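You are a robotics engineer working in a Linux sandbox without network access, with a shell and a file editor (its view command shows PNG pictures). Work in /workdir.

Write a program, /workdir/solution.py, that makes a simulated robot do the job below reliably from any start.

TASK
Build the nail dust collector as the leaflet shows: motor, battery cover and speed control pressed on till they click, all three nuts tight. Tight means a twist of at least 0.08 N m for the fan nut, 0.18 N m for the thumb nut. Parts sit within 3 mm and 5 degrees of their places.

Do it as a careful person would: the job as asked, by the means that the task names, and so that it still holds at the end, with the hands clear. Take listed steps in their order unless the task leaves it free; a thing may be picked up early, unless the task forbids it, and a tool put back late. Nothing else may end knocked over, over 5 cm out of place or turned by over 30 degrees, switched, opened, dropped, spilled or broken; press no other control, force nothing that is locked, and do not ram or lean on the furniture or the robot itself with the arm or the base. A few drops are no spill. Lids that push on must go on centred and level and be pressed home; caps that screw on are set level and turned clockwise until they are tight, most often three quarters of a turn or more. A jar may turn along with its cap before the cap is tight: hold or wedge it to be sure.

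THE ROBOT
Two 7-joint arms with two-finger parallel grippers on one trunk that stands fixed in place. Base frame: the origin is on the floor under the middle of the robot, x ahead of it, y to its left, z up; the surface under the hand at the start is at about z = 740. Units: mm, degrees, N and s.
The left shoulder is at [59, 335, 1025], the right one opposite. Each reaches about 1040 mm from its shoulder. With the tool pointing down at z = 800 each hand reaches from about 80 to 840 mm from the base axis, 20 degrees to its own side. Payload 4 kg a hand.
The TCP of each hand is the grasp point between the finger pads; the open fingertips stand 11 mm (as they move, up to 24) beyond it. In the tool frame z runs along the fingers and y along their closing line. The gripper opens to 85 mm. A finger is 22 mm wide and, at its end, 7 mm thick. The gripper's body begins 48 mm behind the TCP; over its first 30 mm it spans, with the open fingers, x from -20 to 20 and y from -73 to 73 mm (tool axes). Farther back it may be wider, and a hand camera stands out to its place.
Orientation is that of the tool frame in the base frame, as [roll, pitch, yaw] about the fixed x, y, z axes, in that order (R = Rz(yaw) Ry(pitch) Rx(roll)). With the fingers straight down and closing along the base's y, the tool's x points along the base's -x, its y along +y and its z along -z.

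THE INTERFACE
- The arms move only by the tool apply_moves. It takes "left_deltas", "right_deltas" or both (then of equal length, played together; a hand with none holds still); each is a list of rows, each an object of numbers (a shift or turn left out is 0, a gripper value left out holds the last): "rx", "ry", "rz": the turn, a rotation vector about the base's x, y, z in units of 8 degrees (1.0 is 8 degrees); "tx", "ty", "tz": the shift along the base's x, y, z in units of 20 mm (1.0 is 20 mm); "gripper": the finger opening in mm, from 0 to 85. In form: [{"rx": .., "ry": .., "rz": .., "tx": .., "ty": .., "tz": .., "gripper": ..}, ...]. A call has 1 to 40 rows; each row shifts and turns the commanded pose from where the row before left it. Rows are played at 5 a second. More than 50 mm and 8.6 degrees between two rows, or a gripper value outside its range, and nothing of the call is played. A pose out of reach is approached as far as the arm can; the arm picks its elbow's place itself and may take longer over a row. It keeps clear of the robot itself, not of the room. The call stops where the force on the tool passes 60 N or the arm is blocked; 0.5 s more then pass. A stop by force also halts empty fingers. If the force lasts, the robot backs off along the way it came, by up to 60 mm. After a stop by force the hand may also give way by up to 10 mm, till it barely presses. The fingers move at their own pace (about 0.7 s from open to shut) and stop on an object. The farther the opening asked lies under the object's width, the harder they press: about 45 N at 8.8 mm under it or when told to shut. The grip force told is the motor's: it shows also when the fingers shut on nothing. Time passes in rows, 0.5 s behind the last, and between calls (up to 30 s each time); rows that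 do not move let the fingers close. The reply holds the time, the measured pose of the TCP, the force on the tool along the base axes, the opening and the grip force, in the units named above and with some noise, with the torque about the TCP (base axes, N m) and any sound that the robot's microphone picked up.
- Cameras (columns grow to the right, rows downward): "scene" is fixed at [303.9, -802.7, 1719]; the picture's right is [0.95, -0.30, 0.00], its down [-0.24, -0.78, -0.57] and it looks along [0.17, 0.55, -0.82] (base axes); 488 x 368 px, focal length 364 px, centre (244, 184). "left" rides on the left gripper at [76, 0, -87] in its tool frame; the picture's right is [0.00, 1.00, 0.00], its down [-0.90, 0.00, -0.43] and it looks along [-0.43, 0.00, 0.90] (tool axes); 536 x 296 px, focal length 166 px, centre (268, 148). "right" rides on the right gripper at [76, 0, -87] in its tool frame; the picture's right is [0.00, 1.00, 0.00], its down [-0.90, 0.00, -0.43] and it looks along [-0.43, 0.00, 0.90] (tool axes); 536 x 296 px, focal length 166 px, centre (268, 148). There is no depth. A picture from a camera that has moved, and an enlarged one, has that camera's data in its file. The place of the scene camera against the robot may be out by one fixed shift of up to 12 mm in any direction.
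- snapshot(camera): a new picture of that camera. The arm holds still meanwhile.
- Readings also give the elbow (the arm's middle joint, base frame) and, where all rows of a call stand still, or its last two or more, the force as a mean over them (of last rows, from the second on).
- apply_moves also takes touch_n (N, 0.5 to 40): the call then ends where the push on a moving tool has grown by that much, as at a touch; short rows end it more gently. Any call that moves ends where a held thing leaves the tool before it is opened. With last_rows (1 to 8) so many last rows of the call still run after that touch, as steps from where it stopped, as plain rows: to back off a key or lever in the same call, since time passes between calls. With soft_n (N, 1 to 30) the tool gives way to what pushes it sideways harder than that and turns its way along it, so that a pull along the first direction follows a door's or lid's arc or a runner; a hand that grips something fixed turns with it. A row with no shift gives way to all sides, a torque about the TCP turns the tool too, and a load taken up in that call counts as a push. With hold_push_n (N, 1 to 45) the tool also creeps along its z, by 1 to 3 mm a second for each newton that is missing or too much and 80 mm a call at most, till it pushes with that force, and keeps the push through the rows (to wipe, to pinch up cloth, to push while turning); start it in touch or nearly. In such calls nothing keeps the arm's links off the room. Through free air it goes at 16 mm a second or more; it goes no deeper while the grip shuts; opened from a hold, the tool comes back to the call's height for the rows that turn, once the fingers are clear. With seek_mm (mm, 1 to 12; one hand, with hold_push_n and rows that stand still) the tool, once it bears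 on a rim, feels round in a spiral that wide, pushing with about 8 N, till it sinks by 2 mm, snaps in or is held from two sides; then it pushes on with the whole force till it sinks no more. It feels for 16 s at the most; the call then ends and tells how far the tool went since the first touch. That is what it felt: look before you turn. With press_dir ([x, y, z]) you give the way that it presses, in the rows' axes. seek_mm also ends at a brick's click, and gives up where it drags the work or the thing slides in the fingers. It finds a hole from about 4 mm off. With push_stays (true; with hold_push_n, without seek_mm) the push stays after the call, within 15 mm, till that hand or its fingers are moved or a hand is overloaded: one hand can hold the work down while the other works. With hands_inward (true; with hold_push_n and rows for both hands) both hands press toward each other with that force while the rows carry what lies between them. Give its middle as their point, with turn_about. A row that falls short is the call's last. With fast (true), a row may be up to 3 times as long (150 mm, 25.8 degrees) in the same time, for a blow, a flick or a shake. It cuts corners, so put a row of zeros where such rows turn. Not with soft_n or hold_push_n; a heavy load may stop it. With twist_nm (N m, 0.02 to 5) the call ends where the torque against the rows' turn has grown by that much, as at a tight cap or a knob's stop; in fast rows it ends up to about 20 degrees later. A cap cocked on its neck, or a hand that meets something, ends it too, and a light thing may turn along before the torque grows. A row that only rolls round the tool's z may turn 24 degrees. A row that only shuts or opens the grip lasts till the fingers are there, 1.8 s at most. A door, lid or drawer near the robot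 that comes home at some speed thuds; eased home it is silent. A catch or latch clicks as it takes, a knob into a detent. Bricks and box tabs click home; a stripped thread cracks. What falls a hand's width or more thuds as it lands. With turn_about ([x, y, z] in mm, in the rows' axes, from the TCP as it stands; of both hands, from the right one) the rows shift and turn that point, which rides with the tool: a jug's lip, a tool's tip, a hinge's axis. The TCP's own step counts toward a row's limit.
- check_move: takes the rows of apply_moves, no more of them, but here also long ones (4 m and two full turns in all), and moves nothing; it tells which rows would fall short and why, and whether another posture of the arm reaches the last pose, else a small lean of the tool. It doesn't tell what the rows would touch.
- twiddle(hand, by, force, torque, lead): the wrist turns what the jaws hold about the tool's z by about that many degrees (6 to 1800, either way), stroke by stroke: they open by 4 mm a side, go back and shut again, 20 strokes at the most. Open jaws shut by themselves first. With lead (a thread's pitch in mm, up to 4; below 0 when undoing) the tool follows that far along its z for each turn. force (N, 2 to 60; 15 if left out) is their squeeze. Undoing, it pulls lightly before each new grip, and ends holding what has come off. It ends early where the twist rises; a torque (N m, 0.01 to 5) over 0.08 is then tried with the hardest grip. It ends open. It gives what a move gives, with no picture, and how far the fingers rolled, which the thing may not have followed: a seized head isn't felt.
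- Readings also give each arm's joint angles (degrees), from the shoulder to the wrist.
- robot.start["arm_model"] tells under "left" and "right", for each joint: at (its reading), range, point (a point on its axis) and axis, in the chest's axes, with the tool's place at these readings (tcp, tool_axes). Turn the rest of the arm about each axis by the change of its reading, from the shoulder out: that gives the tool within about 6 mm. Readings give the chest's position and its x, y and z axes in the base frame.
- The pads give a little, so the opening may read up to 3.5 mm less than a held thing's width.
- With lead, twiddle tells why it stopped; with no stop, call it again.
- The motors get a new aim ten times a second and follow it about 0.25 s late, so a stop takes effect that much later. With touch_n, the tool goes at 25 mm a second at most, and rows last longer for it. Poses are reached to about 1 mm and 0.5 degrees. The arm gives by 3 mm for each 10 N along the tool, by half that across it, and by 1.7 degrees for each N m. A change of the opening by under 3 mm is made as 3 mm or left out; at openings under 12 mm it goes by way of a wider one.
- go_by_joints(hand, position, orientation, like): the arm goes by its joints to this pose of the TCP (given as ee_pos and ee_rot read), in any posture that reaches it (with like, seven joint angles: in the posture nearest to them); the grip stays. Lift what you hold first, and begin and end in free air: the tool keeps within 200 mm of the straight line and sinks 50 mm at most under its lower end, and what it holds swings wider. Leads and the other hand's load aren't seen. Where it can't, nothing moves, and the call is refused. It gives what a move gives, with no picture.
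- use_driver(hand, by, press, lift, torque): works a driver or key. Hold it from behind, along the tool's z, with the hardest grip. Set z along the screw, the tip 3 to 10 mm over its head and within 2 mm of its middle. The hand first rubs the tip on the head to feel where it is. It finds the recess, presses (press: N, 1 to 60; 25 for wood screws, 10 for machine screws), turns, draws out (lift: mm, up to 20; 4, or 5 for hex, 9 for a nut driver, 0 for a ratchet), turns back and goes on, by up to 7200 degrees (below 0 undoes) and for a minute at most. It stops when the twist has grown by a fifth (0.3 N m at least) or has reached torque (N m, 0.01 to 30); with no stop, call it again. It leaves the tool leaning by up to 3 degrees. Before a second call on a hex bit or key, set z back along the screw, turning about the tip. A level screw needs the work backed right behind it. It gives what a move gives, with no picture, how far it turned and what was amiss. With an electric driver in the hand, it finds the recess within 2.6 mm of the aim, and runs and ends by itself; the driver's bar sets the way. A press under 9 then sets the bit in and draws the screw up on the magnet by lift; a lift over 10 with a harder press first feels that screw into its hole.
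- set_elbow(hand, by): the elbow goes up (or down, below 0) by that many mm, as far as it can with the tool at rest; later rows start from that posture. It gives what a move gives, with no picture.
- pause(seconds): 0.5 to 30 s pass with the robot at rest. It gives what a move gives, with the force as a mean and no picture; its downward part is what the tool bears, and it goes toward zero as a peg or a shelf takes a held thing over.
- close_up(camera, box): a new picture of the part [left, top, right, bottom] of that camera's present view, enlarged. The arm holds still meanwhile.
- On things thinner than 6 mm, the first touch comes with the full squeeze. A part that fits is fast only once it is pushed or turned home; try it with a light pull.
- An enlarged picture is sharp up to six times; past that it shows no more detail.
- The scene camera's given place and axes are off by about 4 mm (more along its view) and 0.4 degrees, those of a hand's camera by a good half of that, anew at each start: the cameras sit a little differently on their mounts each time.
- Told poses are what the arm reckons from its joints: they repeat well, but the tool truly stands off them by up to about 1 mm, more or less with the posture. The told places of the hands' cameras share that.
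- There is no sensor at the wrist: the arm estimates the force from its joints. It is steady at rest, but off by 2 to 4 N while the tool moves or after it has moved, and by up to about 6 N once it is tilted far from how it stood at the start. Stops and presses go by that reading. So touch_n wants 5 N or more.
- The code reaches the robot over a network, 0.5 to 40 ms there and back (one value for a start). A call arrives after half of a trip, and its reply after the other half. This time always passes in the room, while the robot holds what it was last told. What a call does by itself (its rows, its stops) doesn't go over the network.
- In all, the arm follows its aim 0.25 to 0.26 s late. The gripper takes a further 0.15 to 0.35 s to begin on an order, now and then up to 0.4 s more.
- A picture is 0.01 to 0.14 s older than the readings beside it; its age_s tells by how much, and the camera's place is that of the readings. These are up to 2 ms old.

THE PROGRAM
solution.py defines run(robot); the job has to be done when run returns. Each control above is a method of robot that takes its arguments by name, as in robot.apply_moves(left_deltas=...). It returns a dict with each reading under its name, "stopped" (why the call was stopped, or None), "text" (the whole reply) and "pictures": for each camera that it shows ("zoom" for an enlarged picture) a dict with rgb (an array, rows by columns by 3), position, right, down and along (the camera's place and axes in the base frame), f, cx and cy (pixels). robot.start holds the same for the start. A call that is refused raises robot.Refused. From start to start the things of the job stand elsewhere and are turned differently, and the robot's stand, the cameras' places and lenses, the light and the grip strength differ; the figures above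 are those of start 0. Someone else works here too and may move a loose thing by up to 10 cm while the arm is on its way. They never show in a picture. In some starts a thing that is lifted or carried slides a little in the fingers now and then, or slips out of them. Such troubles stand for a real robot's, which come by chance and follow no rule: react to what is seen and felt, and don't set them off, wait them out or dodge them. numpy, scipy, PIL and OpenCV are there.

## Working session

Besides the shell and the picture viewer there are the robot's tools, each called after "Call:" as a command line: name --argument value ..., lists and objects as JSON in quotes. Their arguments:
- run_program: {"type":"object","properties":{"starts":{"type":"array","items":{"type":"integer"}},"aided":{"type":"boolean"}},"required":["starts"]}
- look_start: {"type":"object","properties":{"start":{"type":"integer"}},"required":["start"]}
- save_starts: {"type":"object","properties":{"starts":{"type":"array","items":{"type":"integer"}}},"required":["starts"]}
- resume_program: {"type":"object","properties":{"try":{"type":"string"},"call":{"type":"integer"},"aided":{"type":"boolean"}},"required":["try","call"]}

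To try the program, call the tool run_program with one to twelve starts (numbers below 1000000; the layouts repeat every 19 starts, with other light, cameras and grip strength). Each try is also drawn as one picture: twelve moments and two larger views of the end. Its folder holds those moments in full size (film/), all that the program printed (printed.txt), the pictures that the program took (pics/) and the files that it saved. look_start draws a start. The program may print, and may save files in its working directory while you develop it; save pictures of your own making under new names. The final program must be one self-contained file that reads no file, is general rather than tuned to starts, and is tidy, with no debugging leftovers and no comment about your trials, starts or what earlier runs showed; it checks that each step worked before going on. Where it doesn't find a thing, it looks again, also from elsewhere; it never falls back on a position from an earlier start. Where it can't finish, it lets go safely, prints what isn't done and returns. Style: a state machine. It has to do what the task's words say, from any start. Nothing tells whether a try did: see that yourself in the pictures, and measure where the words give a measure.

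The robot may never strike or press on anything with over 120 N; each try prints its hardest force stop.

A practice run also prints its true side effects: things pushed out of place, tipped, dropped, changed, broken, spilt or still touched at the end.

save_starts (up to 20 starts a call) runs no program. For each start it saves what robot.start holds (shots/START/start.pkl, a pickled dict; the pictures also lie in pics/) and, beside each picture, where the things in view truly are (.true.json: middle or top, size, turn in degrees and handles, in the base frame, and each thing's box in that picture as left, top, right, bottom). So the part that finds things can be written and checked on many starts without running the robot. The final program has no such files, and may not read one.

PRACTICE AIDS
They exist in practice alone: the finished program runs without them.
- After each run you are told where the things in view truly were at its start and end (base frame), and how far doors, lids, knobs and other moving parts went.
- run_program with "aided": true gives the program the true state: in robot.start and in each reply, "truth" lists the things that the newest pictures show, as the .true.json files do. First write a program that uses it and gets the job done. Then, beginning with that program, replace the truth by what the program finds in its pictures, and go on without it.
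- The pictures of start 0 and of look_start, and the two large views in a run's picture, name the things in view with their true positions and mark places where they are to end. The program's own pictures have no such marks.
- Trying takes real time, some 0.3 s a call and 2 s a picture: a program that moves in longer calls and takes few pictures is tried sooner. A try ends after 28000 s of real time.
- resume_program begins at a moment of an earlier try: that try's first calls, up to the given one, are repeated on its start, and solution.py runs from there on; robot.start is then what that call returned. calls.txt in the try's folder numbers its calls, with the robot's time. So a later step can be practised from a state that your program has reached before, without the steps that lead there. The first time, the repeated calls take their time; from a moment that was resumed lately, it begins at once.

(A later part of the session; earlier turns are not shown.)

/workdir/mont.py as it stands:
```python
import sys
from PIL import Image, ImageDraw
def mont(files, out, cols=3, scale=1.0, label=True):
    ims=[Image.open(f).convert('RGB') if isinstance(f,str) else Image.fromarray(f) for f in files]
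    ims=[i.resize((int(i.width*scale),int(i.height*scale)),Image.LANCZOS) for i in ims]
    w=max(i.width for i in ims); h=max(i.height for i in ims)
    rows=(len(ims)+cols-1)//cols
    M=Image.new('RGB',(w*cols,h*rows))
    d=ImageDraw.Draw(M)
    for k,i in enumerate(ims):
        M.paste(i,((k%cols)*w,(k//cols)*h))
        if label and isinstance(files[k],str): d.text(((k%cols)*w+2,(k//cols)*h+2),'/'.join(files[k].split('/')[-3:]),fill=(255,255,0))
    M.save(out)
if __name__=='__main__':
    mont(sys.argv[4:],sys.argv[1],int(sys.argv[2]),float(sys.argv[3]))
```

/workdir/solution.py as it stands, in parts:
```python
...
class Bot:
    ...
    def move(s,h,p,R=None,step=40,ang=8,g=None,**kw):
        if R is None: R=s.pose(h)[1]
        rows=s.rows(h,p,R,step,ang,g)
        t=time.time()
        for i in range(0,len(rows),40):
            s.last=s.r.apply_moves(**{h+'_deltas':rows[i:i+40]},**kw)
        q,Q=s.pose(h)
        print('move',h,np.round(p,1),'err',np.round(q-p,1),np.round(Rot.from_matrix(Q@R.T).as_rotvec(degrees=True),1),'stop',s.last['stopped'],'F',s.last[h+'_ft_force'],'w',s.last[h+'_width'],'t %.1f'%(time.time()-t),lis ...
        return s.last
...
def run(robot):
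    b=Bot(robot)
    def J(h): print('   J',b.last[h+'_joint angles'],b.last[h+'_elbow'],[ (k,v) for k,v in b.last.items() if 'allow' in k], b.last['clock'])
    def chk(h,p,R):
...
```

```bash
cd /workdir
python3 - <<'EOF'
import pickle, numpy as np
from scipy.spatial.transform import Rotation as Rot
from mont import mont
ims=[]
for s in range(19):
    d=pickle.load(open(f'shots/{s}/start.pkl','rb'))
    o=[]
    for h in ('left','right'):
        p=d['pictures'][h]; R=Rot.from_euler('xyz',d[h+'_ee_rot'],degrees=True).as_matrix()
        o.append(str(np.round(R.T@(p['position']-np.array(d[h+'_ee_pos'])),1))+str(np.round(R.T@p['along'],3))+str(np.round(R.T@p['right'],3))+' %.1f'%d[h+'_width'])
    if s<8: print(s,*o)
    ims.append(d['pictures']['right']['rgb'])
mont(ims[1:13],'v/a.png',3,1.2)
EOF
```

```text
0 [ 74.3   0.3 -87.5][-0.429 -0.     0.903][0. 1. 0.] 85.3 [ 74.6  -0.1 -86.6][-0.43  -0.002  0.903][-0.001  1.     0.002] 85.3
1 [ 76.8  -0.9 -87.4][-0.431 -0.     0.902][-0.  1.  0.] 85.2 [ 76.5  -0.2 -86.7][-0.43  -0.001  0.903][-0.001  1.     0.001] 85.2
2 [ 74.1  -0.6 -87.5][-0.429  0.     0.903][ 0.  1. -0.] 85.2 [ 74.6  -0.6 -86.3][-0.429 -0.     0.903][-0.001  1.    -0.   ] 85.2
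3 [ 74.6  -0.7 -87.6][-0.431  0.     0.903][-0.001  1.    -0.001] 85.2 [ 75.2  -0.4 -86.6][-0.43   0.     0.903][-0.001  1.    -0.001] 85.2
4 [ 76.   -1.1 -87.9][-0.429 -0.     0.903][-0.  1. -0.] 85.2 [ 76.1  -0.8 -86.4][-0.429 -0.001  0.904][-0.     1.     0.001] 85.2
5 [ 76.6   0.9 -87.8][-0.429  0.     0.904][ 0.     1.    -0.001] 85.3 [ 76.5   1.  -86.3][-0.428 -0.001  0.904][-0.001  1.     0.001] 85.3
6 [ 74.3  -0.7 -87.7][-0.432  0.001  0.902][ 0.001  1.    -0.001] 85.3 [ 74.8  -0.6 -86.5][-0.431  0.001  0.902][ 0.001  1.    -0.001] 85.3
7 [ 75.4   1.2 -87.4][-0.43  -0.     0.903][-0.001  1.    -0.   ] 85.0 [ 75.3   0.8 -86.6][-0.43   0.     0.903][ 0.  1. -0.] 85.0
```

View /workdir/v/a.png

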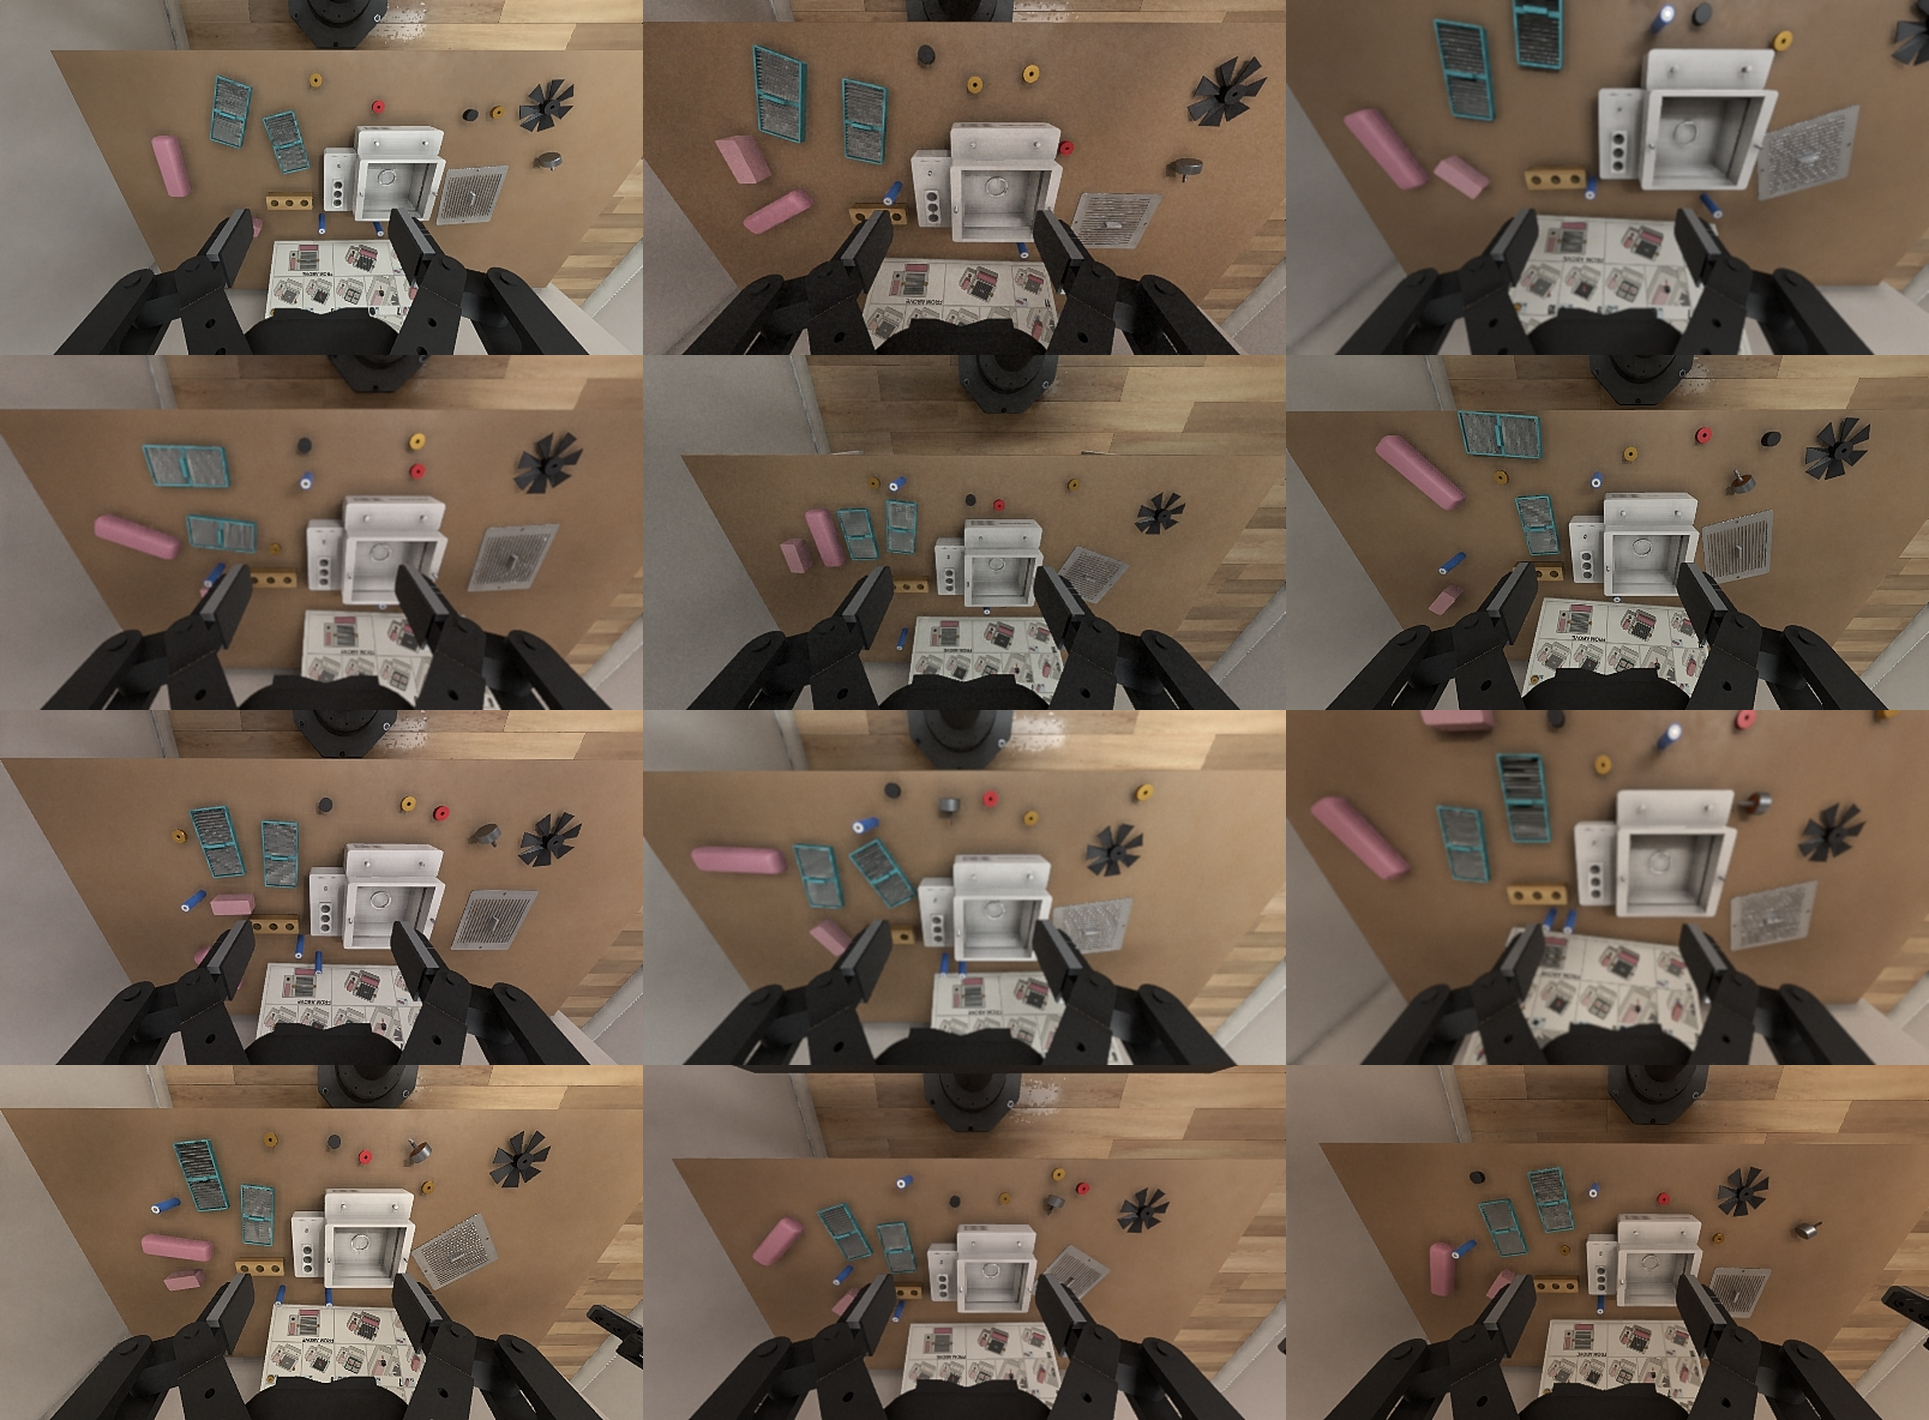

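```bash
mkdir -p /workdir/src; cd /workdir; cat > src/a_core.py <<'EOF'
import itertools
import math

import cv2
import numpy as np
from scipy import ndimage, optimize
from scipy.spatial.transform import Rotation

HANDS = ("left", "right")
UP = np.array([0.0, 0.0, 1.0])


# ----------------------------------------------------------------------------
# Geometry
# ----------------------------------------------------------------------------

def vec(*values):
    return np.array(values, float)


def norm(v):
    return float(np.linalg.norm(v))


def wrap(angle, period=360.0):
    """The equivalent angle nearest to zero."""
    return (angle + period / 2) % period - period / 2


def rot_z(degrees):
    c, s = math.cos(math.radians(degrees)), math.sin(math.radians(degrees))
    return np.array([[c, -s, 0.0], [s, c, 0.0], [0.0, 0.0, 1.0]])


def rot_y(degrees):
    c, s = math.cos(math.radians(degrees)), math.sin(math.radians(degrees))
    return np.array([[c, 0.0, s], [0.0, 1.0, 0.0], [-s, 0.0, c]])


def from_rotvec(degrees):
    return Rotation.from_rotvec(degrees, degrees=True).as_matrix()


def to_rotvec(matrix):
    return Rotation.from_matrix(matrix).as_rotvec(degrees=True)


def heading(v):
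    return math.degrees(math.atan2(v[1], v[0]))


def tool_down(yaw, lean=0.0):
    """Tool axes with the camera on the side `yaw`; a lean lifts that side."""
    return rot_z(yaw) @ np.diag([1.0, -1.0, -1.0]) @ rot_y(lean)


class Pose:
    """A rigid transform."""

    def __init__(self, p=(0.0, 0.0, 0.0), R=None):
        self.p = np.array(p, float)
        self.R = np.eye(3) if R is None else np.array(R, float)

    def __matmul__(self, other):
        return Pose(self.p + self.R @ other.p, self.R @ other.R)

    def __call__(self, points):
        return np.asarray(points, float) @ self.R.T + self.p

    def inverse(self):
        return Pose(-self.R.T @ self.p, self.R.T)

    def shifted(self, by):
        return Pose(self.p + by, self.R)

    def raised(self, by):
        return self.shifted(UP * by)

    def at_height(self, z):
        return self.raised(z - self.p[2])

    @property
    def yaw(self):
        return heading(self.R[:, 0])


def upright(x, y, z, yaw=0.0):
    return Pose((x, y, z), rot_z(yaw))


class Kinematics:
    """Closed-form postures of one arm, close enough to choose among them."""

    def __init__(self, start, hand):
        model = start["arm_model"][hand]
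        points = np.array(model["point"], float)
        self.shoulder = vec(*points[0][:2], points[1][2]) + start["chest position"]
        self.upper = norm(points[3] - points[1])
        self.fore = norm(points[5] - points[3])
        self.hand = norm(np.array(model["tcp"]) - points[5])
        self.limits = np.array(model["range"], float)
        self.side = -float(np.sign(model["axis"][0][2]))

    def posture(self, tool, swivel=0.0):
        """Joint angles with the third joint at `swivel`, or None."""
        wrist = tool.p - self.hand * tool.R[:, 2] - self.shoulder
        cosine = (wrist @ wrist - self.upper ** 2 - self.fore ** 2) / (2 * self.upper * self.fore)
        if abs(cosine) > 1:
            return None
        elbow = math.degrees(math.acos(cosine))
        v = rot_z(swivel) @ (vec(0, 0, self.upper) + rot_y(elbow) @ vec(0, 0, self.fore))
        ahead = wrist[0] ** 2 + wrist[1] ** 2 - v[1] ** 2
        if ahead <= 0:
            return None
        ahead = math.sqrt(ahead)
        lift = heading((wrist[2], ahead)) - heading((v[2], v[0]))
        swing = heading(wrist) - heading((ahead, v[1]))
        m = (rot_z(swing) @ rot_y(lift) @ rot_z(swivel) @ rot_y(elbow)).T @ tool.R
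        bend = math.degrees(math.acos(np.clip(m[2, 2], -1, 1)))
        twist, roll = heading(m[:, 2]), wrap(heading((-m[2, 0], m[2, 1])) - 180)
        if abs(twist) > 120:
            twist, bend, roll = wrap(twist + 180), -bend, wrap(roll + 180)
        s = self.side
        return vec(-s * swing, lift, s * swivel, elbow, s * twist, bend, s * roll)

    def comfortable(self, tool, roll_room=8.0, elbow_room=16.0):
        """An elbow-up posture that keeps off the joints' ends, or None."""
        room = vec(8, 8, 8, 3, 8, 4, roll_room)
        for swivel in (0, 20, -20, 40, -40):
            q = self.posture(tool, swivel)
            if q is None or q[3] < elbow_room:
                return None
            if np.all(q > self.limits[:, 0] + room) and np.all(q < self.limits[:, 1] - room):
                return q
        return None

    def azimuth(self, point):
        return heading(np.asarray(point)[:2] - self.shoulder[:2])


# ----------------------------------------------------------------------------
# Pictures
# ----------------------------------------------------------------------------

class View:
    """One picture with its camera; `mount` is that camera's calibration."""

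    def __init__(self, picture, mount=None, tool=None, opening=None):
        self.rgb = np.asarray(picture["rgb"])
        axes = np.column_stack([picture[k] for k in ("right", "down", "along")])
        u, _, vt = np.linalg.svd(axes)
        self.told = Pose(picture["position"], u @ vt)
        self.f = float(picture["f"])
        self.centre = vec(picture["cx"] - 0.5, picture["cy"] - 0.5)
        self.size = vec(self.rgb.shape[1], self.rgb.shape[0])
        self.mount, self.tool, self.opening = mount, tool, opening

    @property
    def camera(self):
        return self.told if self.mount is None else self.told @ self.mount.error

    def project(self, points, camera=None):
        camera = camera or self.camera
        local = (np.asarray(points, float) - camera.p) @ camera.R
        return self.centre + self.f * local[..., :2] / np.maximum(local[..., 2:], 1.0)

    def rays(self, pixels):
        flat = (np.asarray(pixels, float) - self.centre) / self.f
        return np.concatenate([flat, np.ones_like(flat[..., :1])], -1) @ self.camera.R.T

    def on_level(self, pixels, z):
        """Where the pixels' rays meet the level z."""
        rays, origin = self.rays(pixels), self.camera.p
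        return origin + rays * (z - origin[2]) / np.minimum(rays[..., 2:], -1e-3)

    def inside(self, pixels, margin=0.0):
        return np.all((pixels >= margin) & (pixels <= self.size - 1 - margin), -1)


def sample(image, pixels):
    """Bilinear look-up at an array of pixel positions."""
    shape = pixels.shape[:-1]
    flat = pixels.reshape(-1, 2).astype(np.float32)
    width = min(max(len(flat), 1), 1024)
    padded = np.zeros((-(-max(len(flat), 1) // width) * width, 2), np.float32)
    padded[:len(flat)] = flat
    out = cv2.remap(image, padded.reshape(-1, width, 2), None, cv2.INTER_LINEAR,
                    borderMode=cv2.BORDER_REPLICATE)
    return out.reshape(-1, *image.shape[2:])[:len(flat)].reshape(*shape, *image.shape[2:])
EOF
cat > src/dev_bot.py <<'EOF'

import pickle, time, os
LOG=open('log.txt','w',buffering=1)
def log(*a): print(*a,file=LOG)
class Bot:
    def __init__(s,robot):
        s.r=robot; s.last=robot.start; s.shots=[]
        m=robot.start if 'arm_model' in robot.start else pickle.load(open('/workdir/shots/0/start.pkl','rb'))
        s.k={h:Kinematics(m,h) for h in HANDS}
    def pose(s,h):
        return Pose(s.last[h+'_ee_pos'],Rotation.from_euler('xyz',s.last[h+'_ee_rot'],degrees=True).as_matrix())
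    def rep(s,what,h,T=None):
        P=s.pose(h); l=s.last
        extra=[x for x in l['text'].split('\n') if not x.startswith(('left_','right_','chest','clock')) and 'joints allow' not in x]
        log(what,h,'t',l['clock'],np.round(P.p,1),'' if T is None else ('err',np.round(P.p-T.p,1).tolist(),np.round(to_rotvec(P.R@T.R.T),1).tolist()),'F',l[h+'_ft_force'],'M',l[h+'_wrist_torque'],'w',l[h+'_width'],l[h+'_finger_force'],l['stopped'] or '',extra or '')
    def go(s,h,T,**kw):
        q=s.k[h].comfortable(T,**kw)
        if q is None: log('UNREACHABLE',h,T.p); return False
        try:
            s.last=s.r.go_by_joints(hand=h,position=T.p.tolist(),orientation=Rotation.from_matrix(T.R).as_euler('xyz',degrees=True).tolist(),like=q.tolist())
        except s.r.Refused as e:
            log('REFUSED',e); return False
        s.rep('go',h,T); log('   q',np.round(q).tolist(),s.last[h+'_joint angles'])
        return True
    def move(s,h,T,step=30,ang=6,g=None,still=0,**kw):
        P=s.pose(h); d=T.p-P.p; rv=to_rotvec(T.R@P.R.T)
        n=int(max(1,np.ceil(norm(d)/step),np.ceil(norm(rv)/ang)))
        row=dict(zip(('tx','ty','tz','rx','ry','rz'),map(float,[*(d/n/20),*(rv/n/8)])))
        if g is not None: row['gripper']=float(g)
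        rows=[dict(row) for _ in range(n)]+[{'tx':0.0}]*still
        for i in range(0,len(rows),40):
            s.last=s.r.apply_moves(**{h+'_deltas':rows[i:i+40]},**kw)
        s.rep('move',h,T); return s.last
    def grip(s,h,g):
        s.last=s.r.apply_moves(**{h+'_deltas':[{'gripper':float(g)},{'tx':0.0}]}); s.rep('grip %g'%g,h)
    def call(s,name,h,**kw):
        s.last=getattr(s.r,name)(**kw); s.rep(name+str({k:v for k,v in kw.items() if 'deltas' not in k}),h); return s.last
    def zoom(s,h,P,z,tag='',cam=None):
        T=s.pose(h); v=T.inverse()(P)-vec(76,0,-87)
        a=v@vec(-.4305,0,.9026); u=268+166.3*v[1]/a; w=148+166.3*(v@vec(-.9026,0,-.4305))/a
        bw,bh=268/z,148/z
        u=np.clip(u,bw,536-bw); w=np.clip(w,bh,296-bh)
        o=s.r.close_up(camera=h,box=[float(u-bw),float(w-bh),float(u+bw),float(w+bh)])
        s.shots.append(dict(hand=h,tag=tag,pic=o['pictures']['zoom'],pos=s.last[h+'_ee_pos'],rot=s.last[h+'_ee_rot'],width=s.last[h+'_width'],keys=list(o),truth=o.get('truth')))
        pickle.dump(s.shots,open('shots.pkl','wb'))
        return o
    def aim(s,P,dist,R):
        return Pose(np.array(P)-dist*(R@vec(-.4305,0,.9026))-R@vec(76,0,-87),R)
def truth(robot,name):
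    return [t for t in robot.start['truth'] if t['name']==name]
EOF
cat > t1.py <<'EOF'
def run(robot):
    b=Bot(robot)
    H=vec(*truth(robot,'collector housing')[0]['centre'])
    for h,o,sg in (('right','left',1),('left','right',-1)):
        b.go(o,Pose((350,sg*500,1020),tool_down(0)))
        for yaw,lean,d in ((0,0,270),(90,0,260),(-90,0,260),(170*sg,0,260),(0,25,300),(45,15,230),(-135,-12,250)):
            if b.go(h,b.aim(H+vec(0,0,12),d,tool_down(yaw,lean))):
                b.call('pause',h,seconds=0.5)
                b.zoom(h,H,1.6,'all')
                if yaw in(0,90,-90) and lean==0:
                    b.zoom(h,H+vec(40,-92,10),4,'wells'); b.zoom(h,H+vec(20,35,-35),4,'ring')
        b.go(h,Pose((400,-sg*300,1000),tool_down(0)))
        for g in (85,60,36,18,0):
            b.grip(h,g); b.zoom(h,b.pose(h)(vec(0,0,-5)),2.2,'fingers')
        b.grip(h,85)
EOF
cat src/a_core.py src/dev_bot.py t1.py > solution.py
```

```text
(no output)
```

Call:
run_program --starts '[2]' --aided true

```text
start 2: the program ran to its end; ended at 164 s after 80 calls; force stops 0; side effects: none; picture: runs/006_start2/film.png
truly, at the start (base frame, mm): fan wheel middle [317.0, 454.0, 748.0], turned 98.0 degrees; battery middle [618.0, 143.0, 772.0], turned 164.0 degrees; battery middle [490.0, -115.0, 772.0], turned -91.0 degrees; battery middle [614.0, -171.0, 772.0], turned 54.0 degrees; pleated filter middle [368.0, -154.0, 752.0], turned -103.0 degrees; pleated filter middle [325.0, -284.0, 752.0], turned -110.0 degrees; top grille middle [585.0, 348.0, 748.0], turned 89.0 degrees; wrist pad middle [550.0, -374.0, 755.0], turned 118.0 degrees; fan motor middle [454.0, 439.0, 758.0], turned 15.0 degrees; fan nut middle [410.0, 208.0, 746.0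], turned -77.0 degrees; battery cover middle [430.0, -384.0, 756.0], turned -89.0 degrees; speed control middle [263.0, -38.0, 748.0], turned 142.0 degrees; thumb nut middle [288.0, 124.0, 746.0], turned -83.0 degrees; thumb nut middle [304.0, 37.0, 746.0], turned -141.0 degrees; collector housing middle [465.0, 49.0, 788.0], turned -90.0 degrees; battery rack middle [555.0, -160.0, 751.0], turned -90.0 degrees
truly, at the end (base frame, mm): fan wheel middle [317.0, 454.0, 748.0], turned 98.0 degrees; battery middle [618.0, 143.0, 772.0], turned 164.0 degrees; battery middle [490.0, -115.0, 772.0], turned -91.0 degrees; battery middle [614.0, -171.0, 772.0], turned 54.0 degrees; pleated filter middle [368.0, -154.0, 752.0], turned -103.0 degrees; pleated filter middle [325.0, -284.0, 752.0], turned -110.0 degrees; top grille middle [585.0, 348.0, 748.0], turned 89.0 degrees; wrist pad middle [550.0, -374.0, 755.0], turned 118.0 degrees; fan motor middle [454.0, 439.0, 758.0], turned 15.0 degrees; fan nut middle [410.0, 208.0, 746.0], turned -77.0 degrees; battery cover middle [430.0, -384.0, 756.0], turned -89.0 degrees; speed control middle [263.0, -38.0, 748.0], turned 142.0 degrees; thumb nut middle [288.0, 124.0, 746.0], turned -83.0 degrees; thumb nut middle [304.0, 37.0, 746.0], turned -141.0 degrees; collector housing middle [465.0, 49.0, 788.0], turned -90.0 degrees
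```

```bash
cd /workdir; P=$(ls -d runs/* | tail -1); echo $P; cat $P/log.txt | grep -v -e pause -e grip | cut -c1-140 | head -24; python3 - <<EOF
import pickle,numpy as np
from scipy.spatial.transform import Rotation as Rot
from mont import mont
S=pickle.load(open('$P/shots.pkl','rb'))
print(S[0]['keys'])
for s in S:
    if s['tag']=='all':
        R=Rot.from_euler('xyz',s['rot'],degrees=True).as_matrix(); p=s['pic']
        print(s['hand'],np.round(R.T@(p['position']-np.array(s['pos'])),1),np.round(R.T@p['along'],3),np.round(R.T@p['right'],3))
mont([s['pic']['rgb'] for s in S[:18]],'v/a.png',3,1.0)
EOF
```

```text
runs/006_start2
go left t 10.1 [ 350.1  499.8 1020.1] ('err', [0.1, -0.2, 0.1], [0.0, -0.0, -0.1]) F [1.0, -0.7, 0.7] M [0.2, 0.23, 0.12] w 85.2 0.0  
   q [-30.0, 6.0, 0.0, 105.0, 0.0, 69.0, 30.0] [-26.5, 5.8, 4.5, 105.4, -0.4, 68.8, 31.3]
go right t 19.5 [505.   49.1 956.9] ('err', [-0.2, 0.1, 0.2], [0.2, 0.3, 0.2]) F [-2.0, -0.8, 0.6] M [0.12, -0.44, 0.02] w 85.2 0.0  
   q [40.0, 42.0, -0.0, 62.0, -0.0, 76.0, -40.0] [40.4, 41.6, 0.7, 61.8, -0.7, 76.7, -39.6]
go right t 25.5 [465.3  84.5 947.6] ('err', [0.3, -0.4, -0.1], [-0.2, -0.1, -0.2]) F [-0.7, -1.9, 1.4] M [0.28, -0.06, -0.07] w 85.2 0.0  
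   q [46.0, 41.0, -0.0, 64.0, -0.0, 74.0, 44.0] [44.7, 41.2, -1.9, 64.4, 1.5, 74.4, 43.2]
go right t 35.9 [464.7  13.5 947.8] ('err', [-0.3, 0.4, 0.1], [0.0, -0.2, 0.0]) F [-0.3, -0.2, 1.6] M [-0.03, -0.03, -0.14] w 85.2 0.0  
   q [40.0, 34.0, -0.0, 77.0, -0.0, 69.0, -130.0] [41.6, 34.3, 2.4, 77.2, -1.3, 68.4, -129.1]
go right t 50.3 [430.   55.8 947.8] ('err', [0.4, 0.6, 0.1], [-0.0, -0.1, -0.2]) F [0.5, -1.7, 0.0] M [0.12, -0.09, -0.03] w 85.2 0.0  
   q [46.0, 35.0, -0.0, 76.0, -0.0, 69.0, 124.0] [43.9, 35.0, -3.8, 76.0, 2.4, 69.0, 121.9]
go right t 61.8 [435.2  48.8 988.9] ('err', [-0.3, -0.2, -0.1], [-0.2, 0.1, 0.2]) F [-0.6, -0.9, -1.7] M [-0.07, -0.2, 0.01] w 85.2 0.1  
   q [57.0, 24.0, -0.0, 93.0, 27.0, 52.0, -72.0] [57.6, 23.8, 0.9, 92.6, 25.9, 52.4, -70.5]
go right t 67.2 [458.3  42.2 922. ] ('err', [-0.3, -0.4, -0.4], [-0.1, 0.1, -0.1]) F [-1.3, -0.8, 1.0] M [-0.03, 0.06, -0.08] w 85.2 0.0  
   q [43.0, 29.0, -0.0, 94.0, -1.0, 42.0, 3.0] [41.9, 28.9, -1.1, 94.3, -0.1, 42.0, 2.2]
go right t 77.4 [423.2   6.9 929.2] ('err', [0.5, 0.2, 0.2], [0.0, -0.3, 0.2]) F [-0.1, 0.3, -0.5] M [-0.17, -0.12, 0.06] w 85.2 0.1  
   q [57.0, 25.0, 20.0, 100.0, -14.0, 45.0, -166.0] [57.7, 24.5, 21.3, 101.0, -14.1, 44.6, -164.7]
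go right t 87.2 [ 400.  -300.   999.5] ('err', [0.0, 0.0, -0.5], [0.1, 0.2, -0.3]) F [-0.1, -0.3, 0.2] M [0.19, 0.11, -0.13] w 85.2 0.0  
   q [5.0, 8.0, -0.0, 107.0, -0.0, 65.0, -5.0] [5.8, 7.8, 1.2, 107.2, -0.3, 65.2, -4.7]
go right t 98.0 [ 349.8 -500.2 1019.9] ('err', [-0.2, -0.2, -0.1], [0.2, 0.2, 0.2]) F [-0.4, 0.4, 0.1] M [-0.09, -0.03, -0.12] w 85.2 0.1  
   q [-30.0, 6.0, -0.0, 105.0, -0.0, 69.0, 30.0] [-29.4, 6.0, 1.4, 105.2, -0.2, 69.0, 31.1]
go left t 101.9 [505.   48.6 956.1] ('err', [-0.2, -0.4, -0.6], [0.1, -0.0, -0.1]) F [0.0, -1.1, 0.3] M [0.08, 0.26, 0.09] w 85.2 0.1  
   q [32.0, 33.0, 0.0, 77.0, 0.0, 70.0, -32.0] [31.4, 33.6, -1.4, 76.8, 1.0, 69.6, -32.8]
go left t 108.1 [464.8  84.9 946.9] ('err', [-0.2, -0.0, -0.8], [-0.2, 0.0, -0.2]) F [-0.2, -1.2, 0.4] M [0.1, -0.01, 0.05] w 85.2 0.1  
   q [31.0, 27.0, 0.0, 90.0, 0.0, 63.0, -121.0] [31.7, 27.2, 1.1, 89.7, -0.7, 63.0, -120.1]
['stopped', 'text', '1.60 times; it has an f, cx and cy of its own', 'truth', 'pictures']
right [ 76.7   0.5 -86.2] [-0.43   0.     0.903] [-0.001  1.    -0.001]
right [ 75.1   0.6 -86.3] [-0.43  -0.001  0.903] [-0.001  1.     0.   ]
right [ 76.5  -1.  -86.3] [-0.431  0.     0.903] [ 0.  1. -0.]
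right [ 74.7  -0.6 -86.7] [-0.43   0.     0.903] [-0.     1.    -0.001]
right [ 76.4   0.6 -86. ] [-0.431 -0.     0.902] [0. 1. 0.]
right [ 75.9   1.1 -86.5] [-0.43  -0.     0.903] [-0.001  1.     0.   ]
right [ 75.5  -1.1 -86.2] [-0.43   0.001  0.903] [ 0.     1.    -0.001]
left [ 77.2   0.5 -87.8] [-0.431  0.     0.903] [-0.001  1.    -0.001]
left [ 75.2   1.4 -87.9] [-0.43   0.001  0.903] [ 0.  1. -0.]
left [ 76.4  -1.7 -87.9] [-0.431  0.001  0.903] [-0.001  1.    -0.001]
left [ 74.4  -0.6 -87.7] [-0.43  -0.001  0.903] [-0.001  1.     0.   ]
left [ 77.2   0.5 -86.9] [-0.43  -0.001  0.903] [0.    1.    0.001]
left [ 76.7   1.2 -87.4] [-0.431  0.     0.903] [-0.  1. -0.]
left [ 74.7  -1.3 -87.7] [-0.43  -0.     0.903] [-0.  1.  0.]
```

View /workdir/v/a.png

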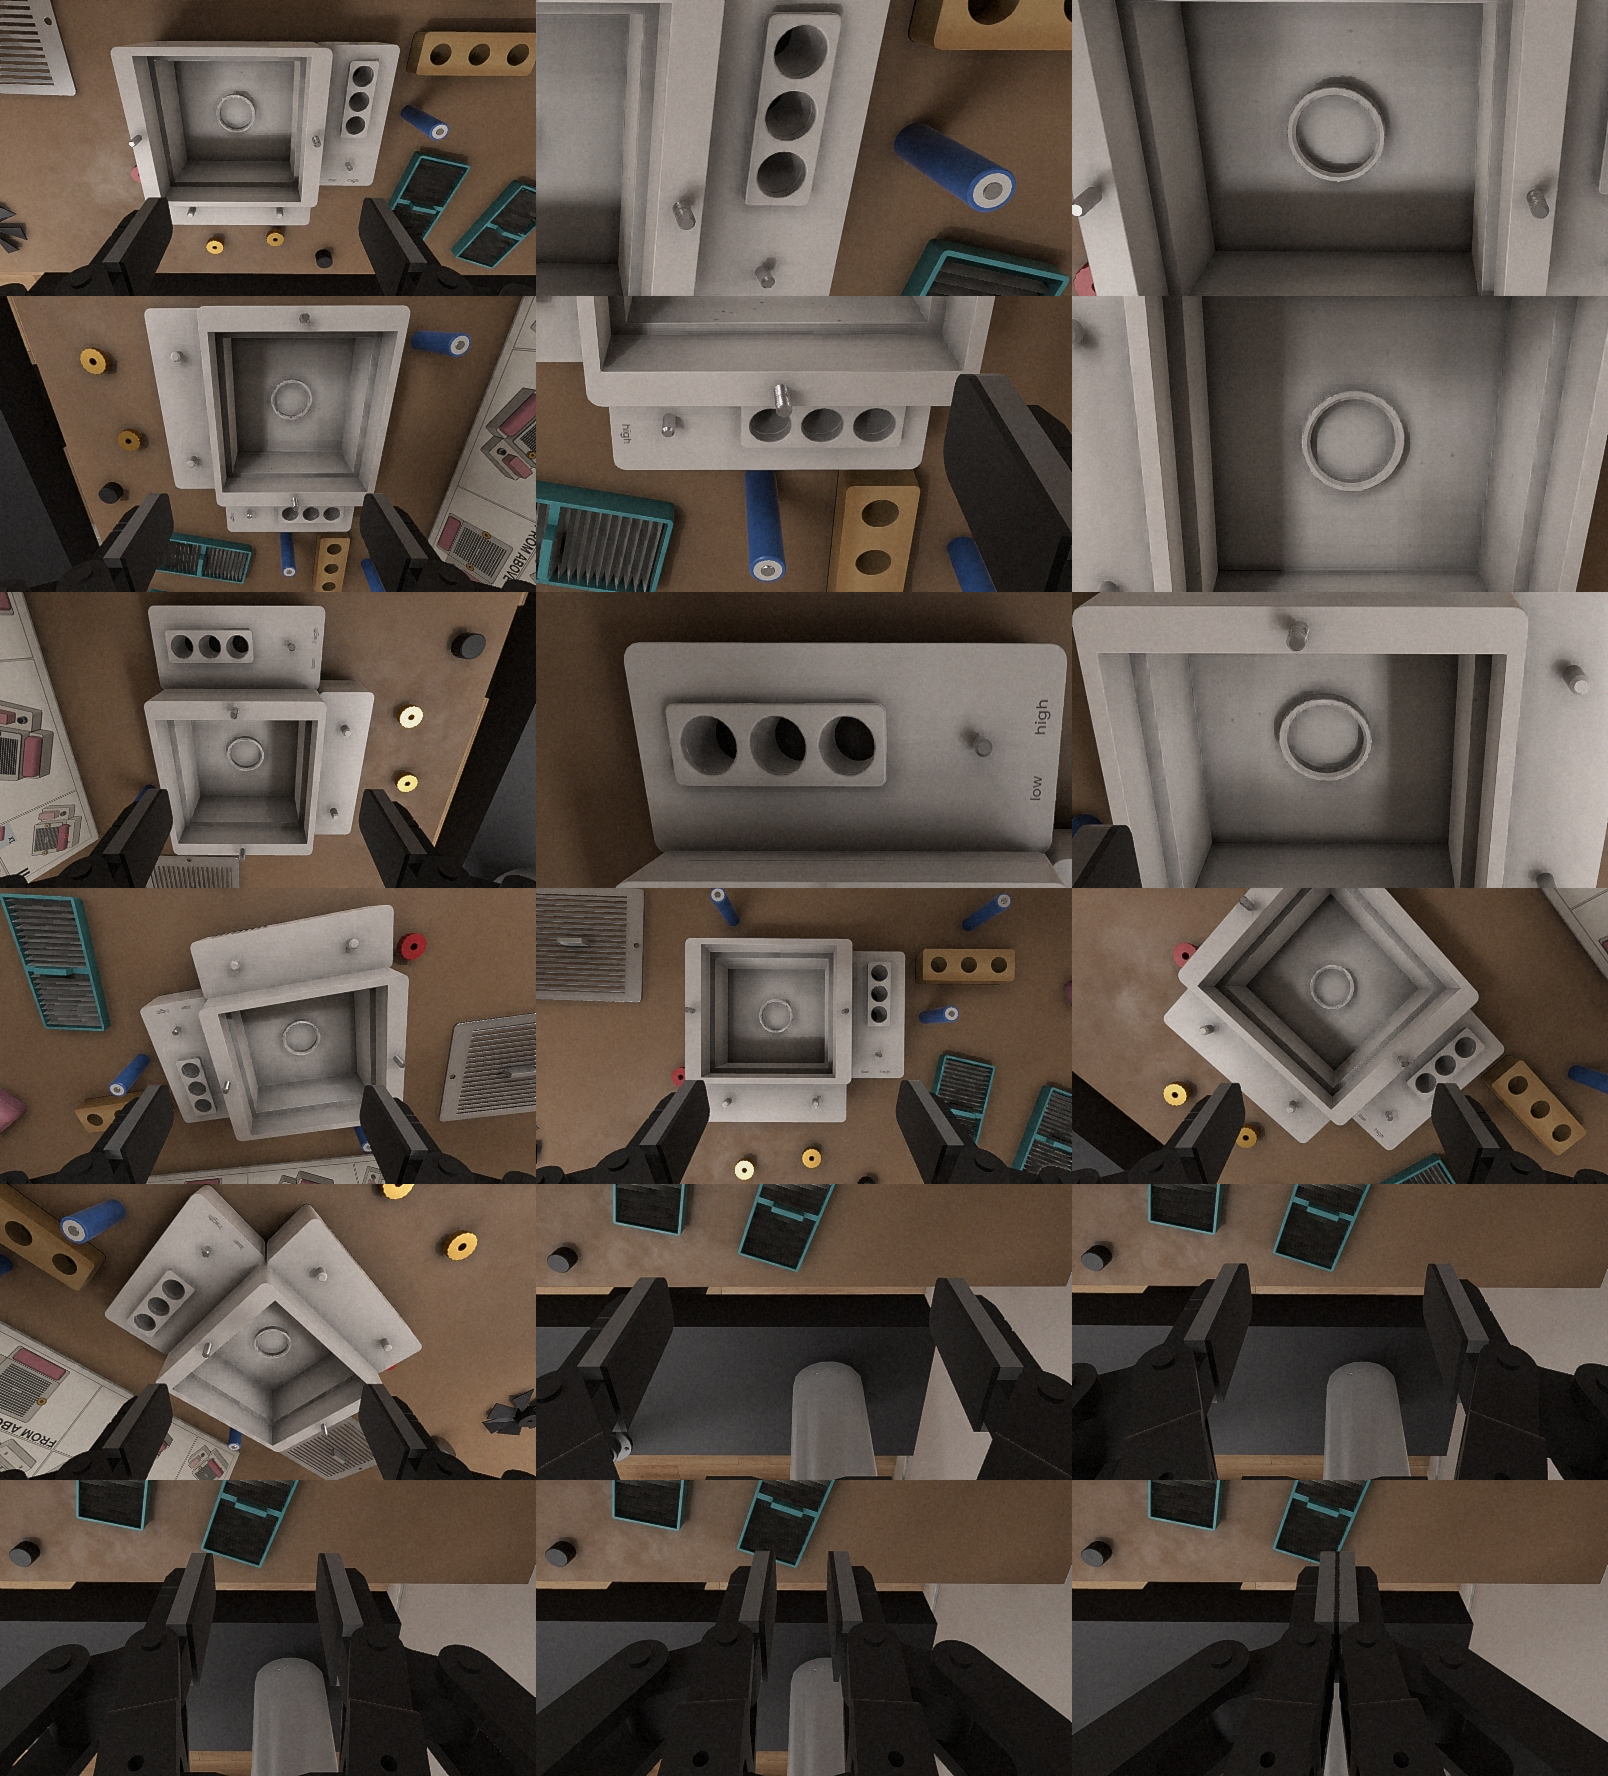

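```bash
cd /workdir; cat > devfit.py <<'EOF'
import sys, pickle, numpy as np, cv2
exec(open('/workdir/src/a_core.py').read())
from mont import mont
NOM=Pose((76,0,-87),np.column_stack([(0,1,0),(-0.9028,0,-0.4300),(-0.4300,0,0.9028)]))
u,_,vt=np.linalg.svd(NOM.R); NOM.R=u@vt
def load(run):
    S=pickle.load(open(f'/workdir/runs/{run}/shots.pkl','rb'))
    for s in S:
        v=View(s['pic']); s['v']=v
        s['tool']=Pose(s['pos'],v.told.R@NOM.R.T)
        s['img']=cv2.GaussianBlur(np.log(v.rgb.astype(np.float32)+20),(0,0),0.8)
    return S
def cam(s,m):
    return s['tool']@Pose(NOM.p+m[:3],from_rotvec(m[3:6])@NOM.R)
def seg(a,b,n):
    a,b=vec(*a),vec(*b); t=np.linspace(0,1,n)[:,None]
    return a+(b-a)*t, np.tile((b-a)/norm(b-a),(n,1))
def circ(c,r,n):
    a=np.arange(n)*2*np.pi/n
    return vec(*c)+r*np.c_[np.cos(a),np.sin(a),0*a], np.c_[-np.sin(a),np.cos(a),0*a]
def measure(s,C,P,T,reach_mm,img=None,sign=0):
    v=s['v']; pix=v.project(P,C); t=v.project(P+T*.5,C)-pix; t/=np.linalg.norm(t,axis=1)[:,None]+1e-9
    n=np.c_[t[:,1],-t[:,0]]
    sc=v.f/np.median((P-C.p)@C.R[:,2]); r=max(2,reach_mm*sc)
    o=np.arange(-np.ceil(r)-1,np.ceil(r)+1.01,.5)
    pr=sum(sample(s['img'] if img is None else img,pix[:,None]+n[:,None]*o[None,:,None]+t[:,None]*k) for k in(-2,-1,0,1,2))/5
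    g=pr[:,2:]-pr[:,:-2]
    g=np.linalg.norm(g,axis=2) if g.ndim==3 else np.maximum(-g*sign,0) if sign else abs(g)
    o=o[1:-1]
    k=np.argmax(g*np.exp(-.5*(o/r)**2),1); k=np.clip(k,1,len(o)-2); i=np.arange(len(k))
    for _ in range(2): k=np.clip(k+(g[i,k+1]>g[i,k])-(g[i,k-1]>g[i,k]),1,len(o)-2)
    a,b,c=g[i,k-1],g[i,k],g[i,k+1]
    off=o[k]+.5*np.clip(.5*(a-c)/np.minimum(a-2*b+c,-1e-6),-1,1)
    ok=v.inside(pix,4)&(b>0.03)&(b>=a)&(b>=c)
    return pix+n*off[:,None],n,ok,sc
def draw(s,C,P,scale=2,ok=None):
    im=cv2.resize(s['v'].rgb,None,fx=scale,fy=scale,interpolation=cv2.INTER_CUBIC)
    for i,p in enumerate((s['v'].project(P,C)+.5)*scale-.5):
        if np.all(abs(p)<5000): cv2.circle(im,tuple(np.round(p*8).astype(int).tolist()),8,(0,255,0) if ok is None or ok[i] else (255,0,0),-1,cv2.LINE_AA,3)
    return im
def tri(obs):
    A=np.zeros((3,3));b=np.zeros(3)
    for v,px in obs:
        d=v.rays(px); d/=norm(d); M=np.eye(3)-np.outer(d,d); A+=M; b+=M@v.camera.p
    return np.linalg.solve(A,b)
def ortho(s,C,pose,half,res):
    xs=np.arange(-half[0],half[0],res); ys=np.arange(-half[1],half[1],res)
    X,Y=np.meshgrid(xs,-ys); return sample(s['v'].rgb,s['v'].project(pose(np.stack([X,Y,0*X],-1)),C))
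EOF
python3 - <<'EOF'
from devfit import *
S=load('006_start2'); V=[s['v'] for s in S]
O=vec(490,84,740)
def T(name,*o): print(name,np.round(tri([(V[i],vec(x-536*(i%3),y-296*(i//3))) for i,x,y in o])-O,1))
T('inner BL',(0,133,55),(3,387,332),(10,699,945))
T('inner FR',(0,301,202),(3,222,492),(6,315,720),(10,837,1078))
T('ring',(0,236,113),(3,291,399),(6,245,752),(10,776,1015))
T('well back',(0,363,76),(6,182,646),(10,879,972),(9,203,1105))
T('well front',(0,355,125),(6,238,646),(10,879,1015),(9,189,1069))
T('peg L top',(3,175,357),(9,353,944),(10,727,1103))
T('peg R top',(3,191,463),(9,235,965),(10,817,1103))
T('shaft top',(1,765,280),(7,984,747),(4,668,432))
T('stud R top',(1,687,216),(4,784,411),(8,1298,638))
T('deck BR',(0,400,43),(6,148,605),(10,905,951))
T('deck FR',(0,372,185),(6,326,606),(10,905,1078))
T('ledge FL',(3,144,308),(9,393,904),(10,698,1122))
T('ledge FR',(3,175,488),(9,190,940),(10,846,1122),(6,375,692))
T('block BR',(1,840,14),(7,665,703))
T('block FR',(1,810,206),(7,887,704))
T('block FL',(1,744,205),(7,885,786))
EOF
```

```text
inner BL [68.4 71.3 78.9]
inner FR [-66.7 -69.7  83.8]
ring [2.  0.1 8. ]
well back [  50.1 -124.5   47.5]
well front [   0.8 -125.    46.6]
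peg L top [-99.9  49.6  63.2]
peg R top [-100.2  -50.5   61.2]
shaft top [ -45.5 -124.1   51.7]
stud R top [  2.  -79.   94.3]
deck BR [  77.8 -157.    38.4]
deck FR [ -73.8 -156.5   41.8]
ledge FL [-123.5   85.8   52.6]
ledge FR [-124.8  -85.4   50.9]
block BR [  63.7 -137.6   46.3]
block FR [ -11.9 -137.8   48.1]
block FL [ -10.9 -110.7   48.8]
```

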